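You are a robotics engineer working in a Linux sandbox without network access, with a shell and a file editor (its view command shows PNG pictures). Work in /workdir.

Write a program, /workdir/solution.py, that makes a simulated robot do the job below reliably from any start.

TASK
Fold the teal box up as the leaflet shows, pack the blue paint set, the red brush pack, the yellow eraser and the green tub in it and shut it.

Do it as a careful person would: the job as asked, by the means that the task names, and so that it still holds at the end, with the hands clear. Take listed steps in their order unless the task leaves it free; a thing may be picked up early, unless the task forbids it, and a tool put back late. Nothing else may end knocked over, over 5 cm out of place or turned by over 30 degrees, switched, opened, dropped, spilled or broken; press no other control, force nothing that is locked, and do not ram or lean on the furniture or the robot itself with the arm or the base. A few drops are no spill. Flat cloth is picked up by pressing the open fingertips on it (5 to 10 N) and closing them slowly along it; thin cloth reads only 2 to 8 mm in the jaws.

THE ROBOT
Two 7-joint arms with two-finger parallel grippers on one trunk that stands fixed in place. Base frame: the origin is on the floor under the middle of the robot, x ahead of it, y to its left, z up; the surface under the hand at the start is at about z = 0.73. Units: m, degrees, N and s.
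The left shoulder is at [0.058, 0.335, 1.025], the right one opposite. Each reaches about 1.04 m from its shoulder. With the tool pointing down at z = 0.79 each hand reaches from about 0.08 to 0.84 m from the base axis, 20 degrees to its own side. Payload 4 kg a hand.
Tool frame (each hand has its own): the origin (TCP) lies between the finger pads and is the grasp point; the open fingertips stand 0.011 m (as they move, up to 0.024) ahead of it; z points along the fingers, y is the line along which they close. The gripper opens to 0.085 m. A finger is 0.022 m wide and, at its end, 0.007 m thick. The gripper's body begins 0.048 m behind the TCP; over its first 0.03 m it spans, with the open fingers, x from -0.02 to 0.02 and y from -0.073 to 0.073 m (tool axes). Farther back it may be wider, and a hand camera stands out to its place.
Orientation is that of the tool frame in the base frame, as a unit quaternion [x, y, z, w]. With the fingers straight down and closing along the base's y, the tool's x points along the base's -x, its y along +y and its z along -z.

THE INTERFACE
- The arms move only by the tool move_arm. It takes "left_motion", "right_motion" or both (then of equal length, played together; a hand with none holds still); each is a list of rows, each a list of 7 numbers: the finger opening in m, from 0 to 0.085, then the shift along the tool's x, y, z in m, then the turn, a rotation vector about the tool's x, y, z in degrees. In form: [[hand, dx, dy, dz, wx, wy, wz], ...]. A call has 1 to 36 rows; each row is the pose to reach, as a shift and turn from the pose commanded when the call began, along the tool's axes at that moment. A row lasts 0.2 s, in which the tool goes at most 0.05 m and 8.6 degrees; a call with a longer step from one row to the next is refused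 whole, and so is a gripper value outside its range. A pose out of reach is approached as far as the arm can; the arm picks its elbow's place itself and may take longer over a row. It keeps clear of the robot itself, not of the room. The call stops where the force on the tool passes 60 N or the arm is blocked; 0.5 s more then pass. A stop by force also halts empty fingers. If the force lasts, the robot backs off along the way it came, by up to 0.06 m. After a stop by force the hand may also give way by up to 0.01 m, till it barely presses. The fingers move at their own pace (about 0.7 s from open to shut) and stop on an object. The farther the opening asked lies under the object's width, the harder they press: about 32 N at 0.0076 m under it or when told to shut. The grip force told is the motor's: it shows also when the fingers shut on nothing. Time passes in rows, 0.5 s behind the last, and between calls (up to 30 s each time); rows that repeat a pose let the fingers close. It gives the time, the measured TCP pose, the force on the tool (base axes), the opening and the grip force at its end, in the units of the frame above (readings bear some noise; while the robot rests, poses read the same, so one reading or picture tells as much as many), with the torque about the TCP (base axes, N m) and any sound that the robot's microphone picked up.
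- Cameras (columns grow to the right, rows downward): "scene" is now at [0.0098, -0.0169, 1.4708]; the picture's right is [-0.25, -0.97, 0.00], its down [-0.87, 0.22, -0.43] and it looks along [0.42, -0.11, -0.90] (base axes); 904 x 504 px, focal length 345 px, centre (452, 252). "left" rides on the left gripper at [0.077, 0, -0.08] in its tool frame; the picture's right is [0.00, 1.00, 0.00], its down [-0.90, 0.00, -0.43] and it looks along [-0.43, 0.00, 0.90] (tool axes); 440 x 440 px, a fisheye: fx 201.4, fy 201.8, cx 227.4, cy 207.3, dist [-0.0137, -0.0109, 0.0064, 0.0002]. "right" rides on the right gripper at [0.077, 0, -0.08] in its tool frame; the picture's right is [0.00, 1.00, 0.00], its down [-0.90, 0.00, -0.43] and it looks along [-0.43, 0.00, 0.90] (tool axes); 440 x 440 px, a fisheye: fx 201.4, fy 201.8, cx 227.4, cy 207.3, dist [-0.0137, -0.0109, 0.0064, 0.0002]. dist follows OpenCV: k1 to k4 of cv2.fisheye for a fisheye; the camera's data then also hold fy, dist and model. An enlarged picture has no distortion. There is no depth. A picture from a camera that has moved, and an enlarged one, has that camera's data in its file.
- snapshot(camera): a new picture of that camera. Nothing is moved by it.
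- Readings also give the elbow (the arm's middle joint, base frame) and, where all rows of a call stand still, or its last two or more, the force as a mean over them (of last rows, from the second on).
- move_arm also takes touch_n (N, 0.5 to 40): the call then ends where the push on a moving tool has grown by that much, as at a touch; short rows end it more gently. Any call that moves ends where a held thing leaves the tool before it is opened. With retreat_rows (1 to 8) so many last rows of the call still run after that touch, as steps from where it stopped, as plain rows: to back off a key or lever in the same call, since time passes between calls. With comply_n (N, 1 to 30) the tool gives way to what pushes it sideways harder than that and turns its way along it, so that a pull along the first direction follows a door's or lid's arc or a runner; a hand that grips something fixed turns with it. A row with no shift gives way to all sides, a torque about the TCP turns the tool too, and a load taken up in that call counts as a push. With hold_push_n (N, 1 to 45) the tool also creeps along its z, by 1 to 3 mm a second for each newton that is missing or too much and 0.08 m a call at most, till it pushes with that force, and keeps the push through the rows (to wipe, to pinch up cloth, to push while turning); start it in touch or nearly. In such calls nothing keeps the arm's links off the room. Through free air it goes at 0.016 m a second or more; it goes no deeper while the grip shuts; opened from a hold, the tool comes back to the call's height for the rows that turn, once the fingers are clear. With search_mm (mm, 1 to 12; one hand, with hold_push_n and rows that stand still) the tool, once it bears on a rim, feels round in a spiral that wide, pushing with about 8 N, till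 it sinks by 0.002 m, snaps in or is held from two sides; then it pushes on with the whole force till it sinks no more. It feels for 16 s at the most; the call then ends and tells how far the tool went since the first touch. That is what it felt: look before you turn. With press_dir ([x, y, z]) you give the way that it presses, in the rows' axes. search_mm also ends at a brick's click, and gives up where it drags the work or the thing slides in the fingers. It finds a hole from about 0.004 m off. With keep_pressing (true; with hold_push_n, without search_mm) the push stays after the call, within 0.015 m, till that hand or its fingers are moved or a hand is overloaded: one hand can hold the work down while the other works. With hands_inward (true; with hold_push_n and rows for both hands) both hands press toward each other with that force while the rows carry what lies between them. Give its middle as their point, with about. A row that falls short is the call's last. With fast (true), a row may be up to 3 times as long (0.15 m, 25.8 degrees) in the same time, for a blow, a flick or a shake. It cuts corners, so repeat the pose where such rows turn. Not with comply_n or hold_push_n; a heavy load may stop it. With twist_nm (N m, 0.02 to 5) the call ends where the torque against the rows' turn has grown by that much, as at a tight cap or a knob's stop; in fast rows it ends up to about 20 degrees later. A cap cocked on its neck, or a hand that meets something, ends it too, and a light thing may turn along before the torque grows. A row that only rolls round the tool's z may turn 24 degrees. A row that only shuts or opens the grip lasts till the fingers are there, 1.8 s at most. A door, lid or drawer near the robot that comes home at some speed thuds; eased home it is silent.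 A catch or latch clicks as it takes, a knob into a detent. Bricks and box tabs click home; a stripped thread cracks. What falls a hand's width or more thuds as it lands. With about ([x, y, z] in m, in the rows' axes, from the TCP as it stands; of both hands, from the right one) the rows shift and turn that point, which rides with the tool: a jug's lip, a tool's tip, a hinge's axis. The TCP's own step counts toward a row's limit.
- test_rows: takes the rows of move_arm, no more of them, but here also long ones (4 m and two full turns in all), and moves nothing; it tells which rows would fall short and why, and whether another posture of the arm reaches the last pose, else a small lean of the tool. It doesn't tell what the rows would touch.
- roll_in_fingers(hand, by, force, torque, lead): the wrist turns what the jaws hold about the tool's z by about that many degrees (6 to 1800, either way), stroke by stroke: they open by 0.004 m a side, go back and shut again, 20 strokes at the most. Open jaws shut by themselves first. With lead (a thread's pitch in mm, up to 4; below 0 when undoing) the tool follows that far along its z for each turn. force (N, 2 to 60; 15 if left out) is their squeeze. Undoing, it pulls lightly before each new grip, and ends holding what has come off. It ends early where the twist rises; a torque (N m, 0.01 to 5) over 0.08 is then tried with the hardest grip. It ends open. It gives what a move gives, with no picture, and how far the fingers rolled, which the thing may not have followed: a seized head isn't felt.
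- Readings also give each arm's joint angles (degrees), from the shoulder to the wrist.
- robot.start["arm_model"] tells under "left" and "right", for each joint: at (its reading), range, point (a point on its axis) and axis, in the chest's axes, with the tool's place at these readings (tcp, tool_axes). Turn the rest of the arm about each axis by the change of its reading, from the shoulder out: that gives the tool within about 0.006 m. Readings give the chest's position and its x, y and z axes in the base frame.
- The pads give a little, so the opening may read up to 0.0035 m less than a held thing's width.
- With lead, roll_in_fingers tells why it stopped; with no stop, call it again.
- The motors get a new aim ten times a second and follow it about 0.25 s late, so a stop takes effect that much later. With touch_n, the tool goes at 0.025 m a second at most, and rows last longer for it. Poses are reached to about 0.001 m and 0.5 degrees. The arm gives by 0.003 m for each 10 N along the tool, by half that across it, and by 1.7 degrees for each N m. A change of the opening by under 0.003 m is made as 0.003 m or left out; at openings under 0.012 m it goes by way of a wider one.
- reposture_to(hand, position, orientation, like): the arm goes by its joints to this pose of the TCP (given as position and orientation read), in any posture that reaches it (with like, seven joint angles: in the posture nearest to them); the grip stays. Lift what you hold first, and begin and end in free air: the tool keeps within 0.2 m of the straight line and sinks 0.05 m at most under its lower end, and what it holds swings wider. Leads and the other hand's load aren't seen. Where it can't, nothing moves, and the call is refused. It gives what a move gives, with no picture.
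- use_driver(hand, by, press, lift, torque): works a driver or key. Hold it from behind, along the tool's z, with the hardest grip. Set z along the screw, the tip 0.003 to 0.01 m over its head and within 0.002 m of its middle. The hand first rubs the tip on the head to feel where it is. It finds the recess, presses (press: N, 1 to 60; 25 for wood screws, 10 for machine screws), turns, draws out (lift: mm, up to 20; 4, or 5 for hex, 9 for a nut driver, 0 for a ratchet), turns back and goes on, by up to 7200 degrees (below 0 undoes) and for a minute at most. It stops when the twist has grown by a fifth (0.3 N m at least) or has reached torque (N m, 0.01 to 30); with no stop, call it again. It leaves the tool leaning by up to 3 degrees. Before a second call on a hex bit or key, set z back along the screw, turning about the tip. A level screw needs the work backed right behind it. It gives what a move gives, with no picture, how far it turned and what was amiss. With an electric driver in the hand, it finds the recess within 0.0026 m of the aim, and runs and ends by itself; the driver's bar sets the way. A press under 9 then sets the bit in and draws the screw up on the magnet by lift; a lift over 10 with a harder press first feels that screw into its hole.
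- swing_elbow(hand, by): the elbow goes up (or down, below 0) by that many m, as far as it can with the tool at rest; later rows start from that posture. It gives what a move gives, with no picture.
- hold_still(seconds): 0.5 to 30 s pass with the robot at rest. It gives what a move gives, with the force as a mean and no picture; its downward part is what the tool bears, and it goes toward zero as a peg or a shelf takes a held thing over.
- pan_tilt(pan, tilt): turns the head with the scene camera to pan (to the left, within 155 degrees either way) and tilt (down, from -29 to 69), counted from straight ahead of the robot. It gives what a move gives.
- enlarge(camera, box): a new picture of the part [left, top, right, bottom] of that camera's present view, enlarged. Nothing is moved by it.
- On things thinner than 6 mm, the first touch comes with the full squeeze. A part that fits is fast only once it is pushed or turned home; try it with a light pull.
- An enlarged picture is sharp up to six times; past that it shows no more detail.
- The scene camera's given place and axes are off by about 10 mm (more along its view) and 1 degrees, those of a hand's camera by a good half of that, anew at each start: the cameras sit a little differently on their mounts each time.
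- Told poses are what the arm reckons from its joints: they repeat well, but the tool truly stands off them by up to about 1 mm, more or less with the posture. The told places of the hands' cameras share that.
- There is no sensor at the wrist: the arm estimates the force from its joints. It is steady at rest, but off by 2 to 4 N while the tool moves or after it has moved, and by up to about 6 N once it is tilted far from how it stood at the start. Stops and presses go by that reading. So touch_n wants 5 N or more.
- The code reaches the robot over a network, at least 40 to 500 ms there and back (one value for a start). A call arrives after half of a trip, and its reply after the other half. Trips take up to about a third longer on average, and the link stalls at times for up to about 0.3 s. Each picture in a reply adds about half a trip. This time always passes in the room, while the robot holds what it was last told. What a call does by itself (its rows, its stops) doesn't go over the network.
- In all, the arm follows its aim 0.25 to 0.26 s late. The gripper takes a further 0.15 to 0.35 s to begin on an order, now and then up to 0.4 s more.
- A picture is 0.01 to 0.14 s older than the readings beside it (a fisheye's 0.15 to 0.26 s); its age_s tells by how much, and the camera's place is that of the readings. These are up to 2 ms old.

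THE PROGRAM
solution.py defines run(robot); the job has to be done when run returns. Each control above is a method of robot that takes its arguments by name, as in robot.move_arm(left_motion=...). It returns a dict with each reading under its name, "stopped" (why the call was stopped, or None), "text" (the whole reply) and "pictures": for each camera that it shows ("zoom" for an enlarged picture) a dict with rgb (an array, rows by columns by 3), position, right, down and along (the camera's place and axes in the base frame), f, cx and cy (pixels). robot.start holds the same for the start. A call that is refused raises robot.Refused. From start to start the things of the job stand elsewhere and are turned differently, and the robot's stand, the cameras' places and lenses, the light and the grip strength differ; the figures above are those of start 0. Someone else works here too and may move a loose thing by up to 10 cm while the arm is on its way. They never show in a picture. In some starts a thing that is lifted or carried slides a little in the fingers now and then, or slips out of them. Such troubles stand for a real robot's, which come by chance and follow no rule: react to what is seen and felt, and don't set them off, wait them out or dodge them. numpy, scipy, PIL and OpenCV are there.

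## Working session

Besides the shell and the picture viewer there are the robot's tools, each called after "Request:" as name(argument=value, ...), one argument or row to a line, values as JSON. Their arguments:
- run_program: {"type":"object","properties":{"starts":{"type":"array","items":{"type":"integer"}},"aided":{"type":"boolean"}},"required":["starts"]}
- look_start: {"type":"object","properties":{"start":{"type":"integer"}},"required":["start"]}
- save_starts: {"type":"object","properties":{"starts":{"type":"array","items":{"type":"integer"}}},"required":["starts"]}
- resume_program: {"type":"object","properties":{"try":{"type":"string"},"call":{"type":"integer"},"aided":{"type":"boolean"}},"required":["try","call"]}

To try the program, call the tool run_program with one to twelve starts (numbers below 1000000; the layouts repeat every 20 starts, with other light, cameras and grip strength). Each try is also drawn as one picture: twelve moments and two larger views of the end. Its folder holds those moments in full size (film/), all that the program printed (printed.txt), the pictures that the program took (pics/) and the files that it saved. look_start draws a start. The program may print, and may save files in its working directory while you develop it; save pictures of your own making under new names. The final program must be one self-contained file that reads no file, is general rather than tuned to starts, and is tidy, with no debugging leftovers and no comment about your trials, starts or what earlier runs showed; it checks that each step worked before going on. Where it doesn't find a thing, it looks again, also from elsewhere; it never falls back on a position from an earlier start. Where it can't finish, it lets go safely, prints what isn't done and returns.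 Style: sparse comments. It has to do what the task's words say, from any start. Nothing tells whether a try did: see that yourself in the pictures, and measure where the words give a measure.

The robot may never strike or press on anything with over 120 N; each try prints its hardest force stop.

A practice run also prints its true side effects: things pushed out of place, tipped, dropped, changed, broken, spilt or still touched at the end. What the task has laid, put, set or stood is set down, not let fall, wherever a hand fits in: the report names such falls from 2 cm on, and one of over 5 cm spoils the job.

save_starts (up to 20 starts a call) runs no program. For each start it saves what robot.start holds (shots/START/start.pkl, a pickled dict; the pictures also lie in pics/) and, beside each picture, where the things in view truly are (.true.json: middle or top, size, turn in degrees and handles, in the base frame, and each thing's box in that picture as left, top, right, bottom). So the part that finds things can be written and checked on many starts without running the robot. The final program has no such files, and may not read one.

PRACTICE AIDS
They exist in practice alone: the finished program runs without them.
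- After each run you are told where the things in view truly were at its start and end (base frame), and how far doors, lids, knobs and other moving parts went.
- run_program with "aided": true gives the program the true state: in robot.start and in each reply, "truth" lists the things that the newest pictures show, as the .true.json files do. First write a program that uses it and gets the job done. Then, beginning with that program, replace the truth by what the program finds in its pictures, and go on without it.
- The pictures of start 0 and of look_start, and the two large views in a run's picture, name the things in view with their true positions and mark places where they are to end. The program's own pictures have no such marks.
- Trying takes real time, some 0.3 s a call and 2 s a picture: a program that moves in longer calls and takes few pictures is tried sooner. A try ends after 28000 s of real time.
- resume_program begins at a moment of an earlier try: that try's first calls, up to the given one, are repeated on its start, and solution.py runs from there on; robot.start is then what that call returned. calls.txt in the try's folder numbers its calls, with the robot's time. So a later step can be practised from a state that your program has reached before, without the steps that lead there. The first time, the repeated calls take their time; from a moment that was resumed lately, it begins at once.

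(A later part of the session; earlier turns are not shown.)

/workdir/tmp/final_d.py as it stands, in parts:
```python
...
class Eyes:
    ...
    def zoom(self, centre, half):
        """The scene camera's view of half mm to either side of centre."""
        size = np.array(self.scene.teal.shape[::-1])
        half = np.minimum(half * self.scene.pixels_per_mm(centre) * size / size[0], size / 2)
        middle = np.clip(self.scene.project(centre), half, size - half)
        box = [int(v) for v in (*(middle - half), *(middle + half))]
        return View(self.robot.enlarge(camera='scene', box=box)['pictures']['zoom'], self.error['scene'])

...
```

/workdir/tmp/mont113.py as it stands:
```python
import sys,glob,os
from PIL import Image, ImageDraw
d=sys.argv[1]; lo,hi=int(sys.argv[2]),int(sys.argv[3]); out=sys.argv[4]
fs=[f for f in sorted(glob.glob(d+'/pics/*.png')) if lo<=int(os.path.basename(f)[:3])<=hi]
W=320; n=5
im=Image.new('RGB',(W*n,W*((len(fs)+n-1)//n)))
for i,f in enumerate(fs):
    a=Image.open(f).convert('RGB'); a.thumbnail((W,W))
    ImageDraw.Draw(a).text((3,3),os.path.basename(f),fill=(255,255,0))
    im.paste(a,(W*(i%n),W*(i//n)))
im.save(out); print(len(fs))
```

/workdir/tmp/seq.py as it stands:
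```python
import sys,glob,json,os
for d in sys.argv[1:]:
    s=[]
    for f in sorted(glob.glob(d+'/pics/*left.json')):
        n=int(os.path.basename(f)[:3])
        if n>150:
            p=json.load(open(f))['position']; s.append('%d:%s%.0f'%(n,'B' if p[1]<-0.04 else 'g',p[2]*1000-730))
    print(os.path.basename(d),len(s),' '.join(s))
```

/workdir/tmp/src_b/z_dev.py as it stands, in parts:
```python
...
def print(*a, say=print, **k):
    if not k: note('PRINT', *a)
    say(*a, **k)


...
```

```bash
cd /workdir; cmp solution.py tmp/final_d.py && echo same; for d in runs/082_*; do echo "$d: $(cat $d/printed.txt | tr '\n' '|')"; done; python3 tmp/seq.py runs/082_*
grep -n "open(\|truth\|pickle\|imwrite\|start [0-9]\|TODO\|debug" solution.py; grep -n "^import\|^from\|print(" solution.py; grep -c "#" solution.py
python3 - <<'E'
import glob,os
from PIL import Image, ImageDraw
def tile(f,w,h,t):
    a=Image.open(f).convert('RGB'); a.thumbnail((w,h)); ImageDraw.Draw(a).text((3,3),t,fill=(255,255,0)); return a
ds=sorted(glob.glob('runs/08[12]_*')); im=Image.new('RGB',(1440,600+2*240))
for i,d in enumerate(ds): im.paste(tile(sorted(glob.glob(d+'/pics/*zoom.png'))[-1],360,200,d[-3:]),(360*(i%4),200*(i//4)))
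for r,(d,lo,hi) in enumerate((('runs/081_start132',348,370),('runs/081_start140',300,326))):
    fs=[f for f in sorted(glob.glob(d+'/pics/*.png')) if lo<=int(os.path.basename(f)[:3])<=hi]; print([os.path.basename(f) for f in fs])
    fs=[f for f in fs if 'left' in f or len(fs)<=6 or f in fs[:1] or f==fs[2]][:6]
    for i,f in enumerate(fs): im.paste(tile(f,240,240,d[-3:]+' '+os.path.basename(f)),(240*i,600+240*r))
im.save('tmp/m.png')
E
```

```text
same
runs/082_start144: The box is folded, packed and shut.|
runs/082_start145: The box is folded, packed and shut.|
runs/082_start146: The box is folded, packed and shut.|
runs/082_start147: The box is folded, packed and shut.|
runs/082_start148: The box is folded, packed and shut.|
082_start144 12 293:g212 302:B176 306:B203 312:g209 321:B172 325:B199 331:g210 339:g173 343:g200 349:g220 357:B186 361:B212
082_start145 12 328:g212 337:B176 341:B202 346:g210 354:B174 359:B200 364:g189 372:B152 376:B178 383:g221 391:B185 395:B212
082_start146 12 318:g228 327:B191 331:B218 337:g210 345:B172 350:B199 355:g210 363:B174 367:B200 374:g220 382:B185 386:B211
082_start147 12 290:g228 298:B190 303:B216 308:g210 316:B172 321:B199 326:g210 334:B172 338:B199 345:g221 353:B186 357:B212
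082_start148 14 289:B279 292:g216 294:g228 303:B189 307:B219 314:g209 322:B171 326:B198 332:g211 341:B173 345:B199 350:g220 359:B182 363:B212
6:import re
7:from contextlib import suppress
8:from itertools import permutations, product
10:import cv2
11:import numpy as np
12:from scipy.ndimage import map_coordinates
13:from scipy.optimize import least_squares
14:from scipy.spatial.transform import Rotation as Rot
202:            print('Trouble:', trouble)
1455:        print('Trouble:', trouble)
1472:            print('Not done:', '; '.join(name for name, _ in STEPS[i:]))
1474:    print('The box is folded, packed and shut.')
9
['350_zoom.png', '353_left.png', '357_zoom.png', '362_zoom.png', '365_left.png', '368_left.png']
['301_zoom.png', '304_left.png', '310_zoom.png', '314_left.png', '319_zoom.png', '322_left.png', '324_left.png']
```

View /workdir/tmp/m.png

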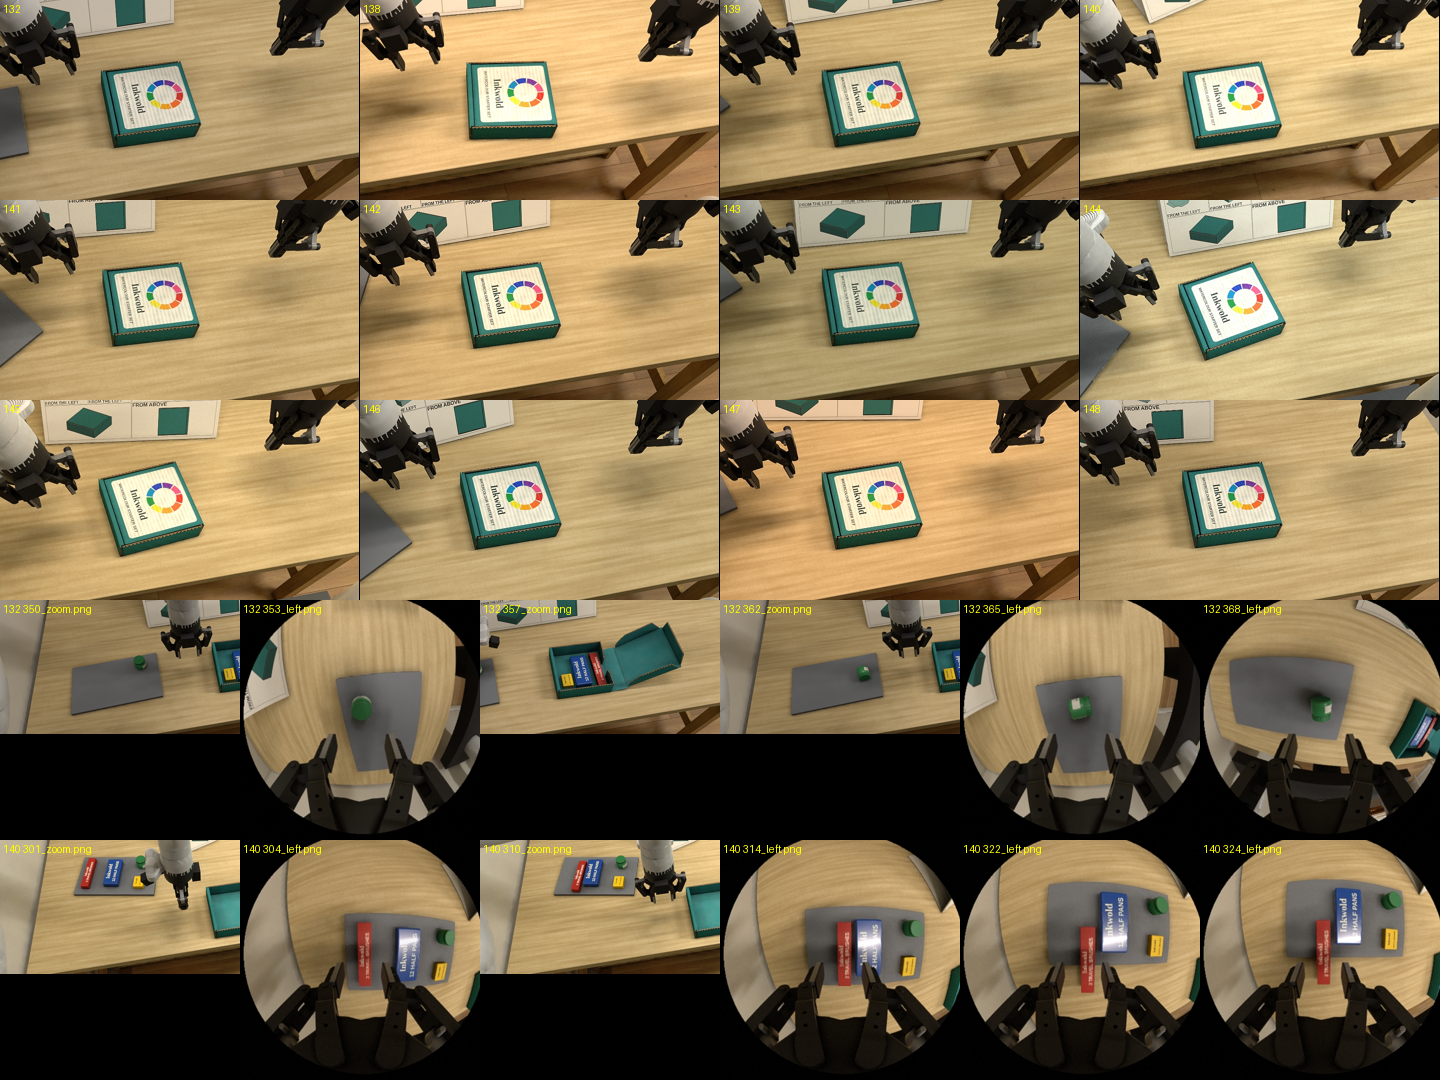

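```bash
cd /workdir && python3 tmp/mont113.py runs/081_start132 372 386 tmp/m.png && python3 - <<'E'
from PIL import Image
a=Image.open('/workdir/tmp/m.png'); a.crop((0,0,1600,min(a.height,640))).save('/workdir/tmp/m.png')
E
cmp solution.py tmp/final_d.py && echo same
```

```text
7
same
```

View /workdir/tmp/m.png

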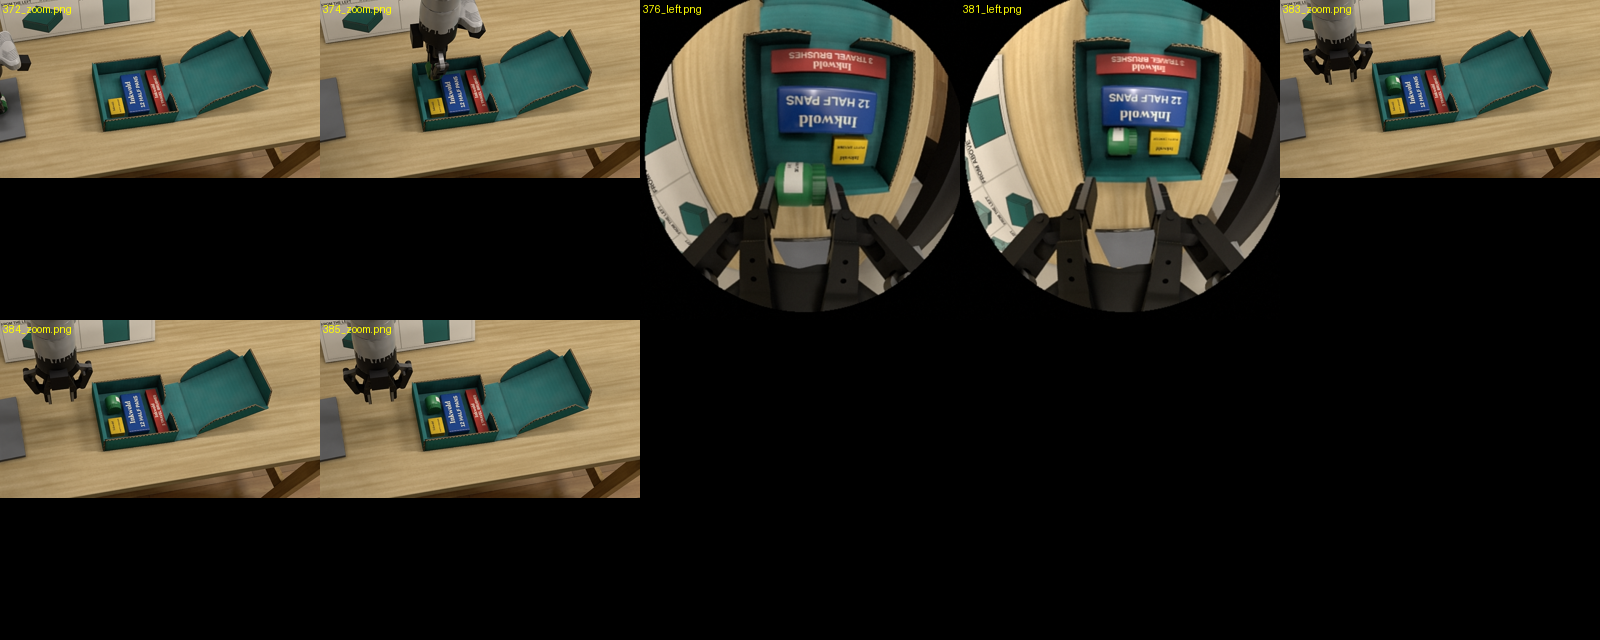

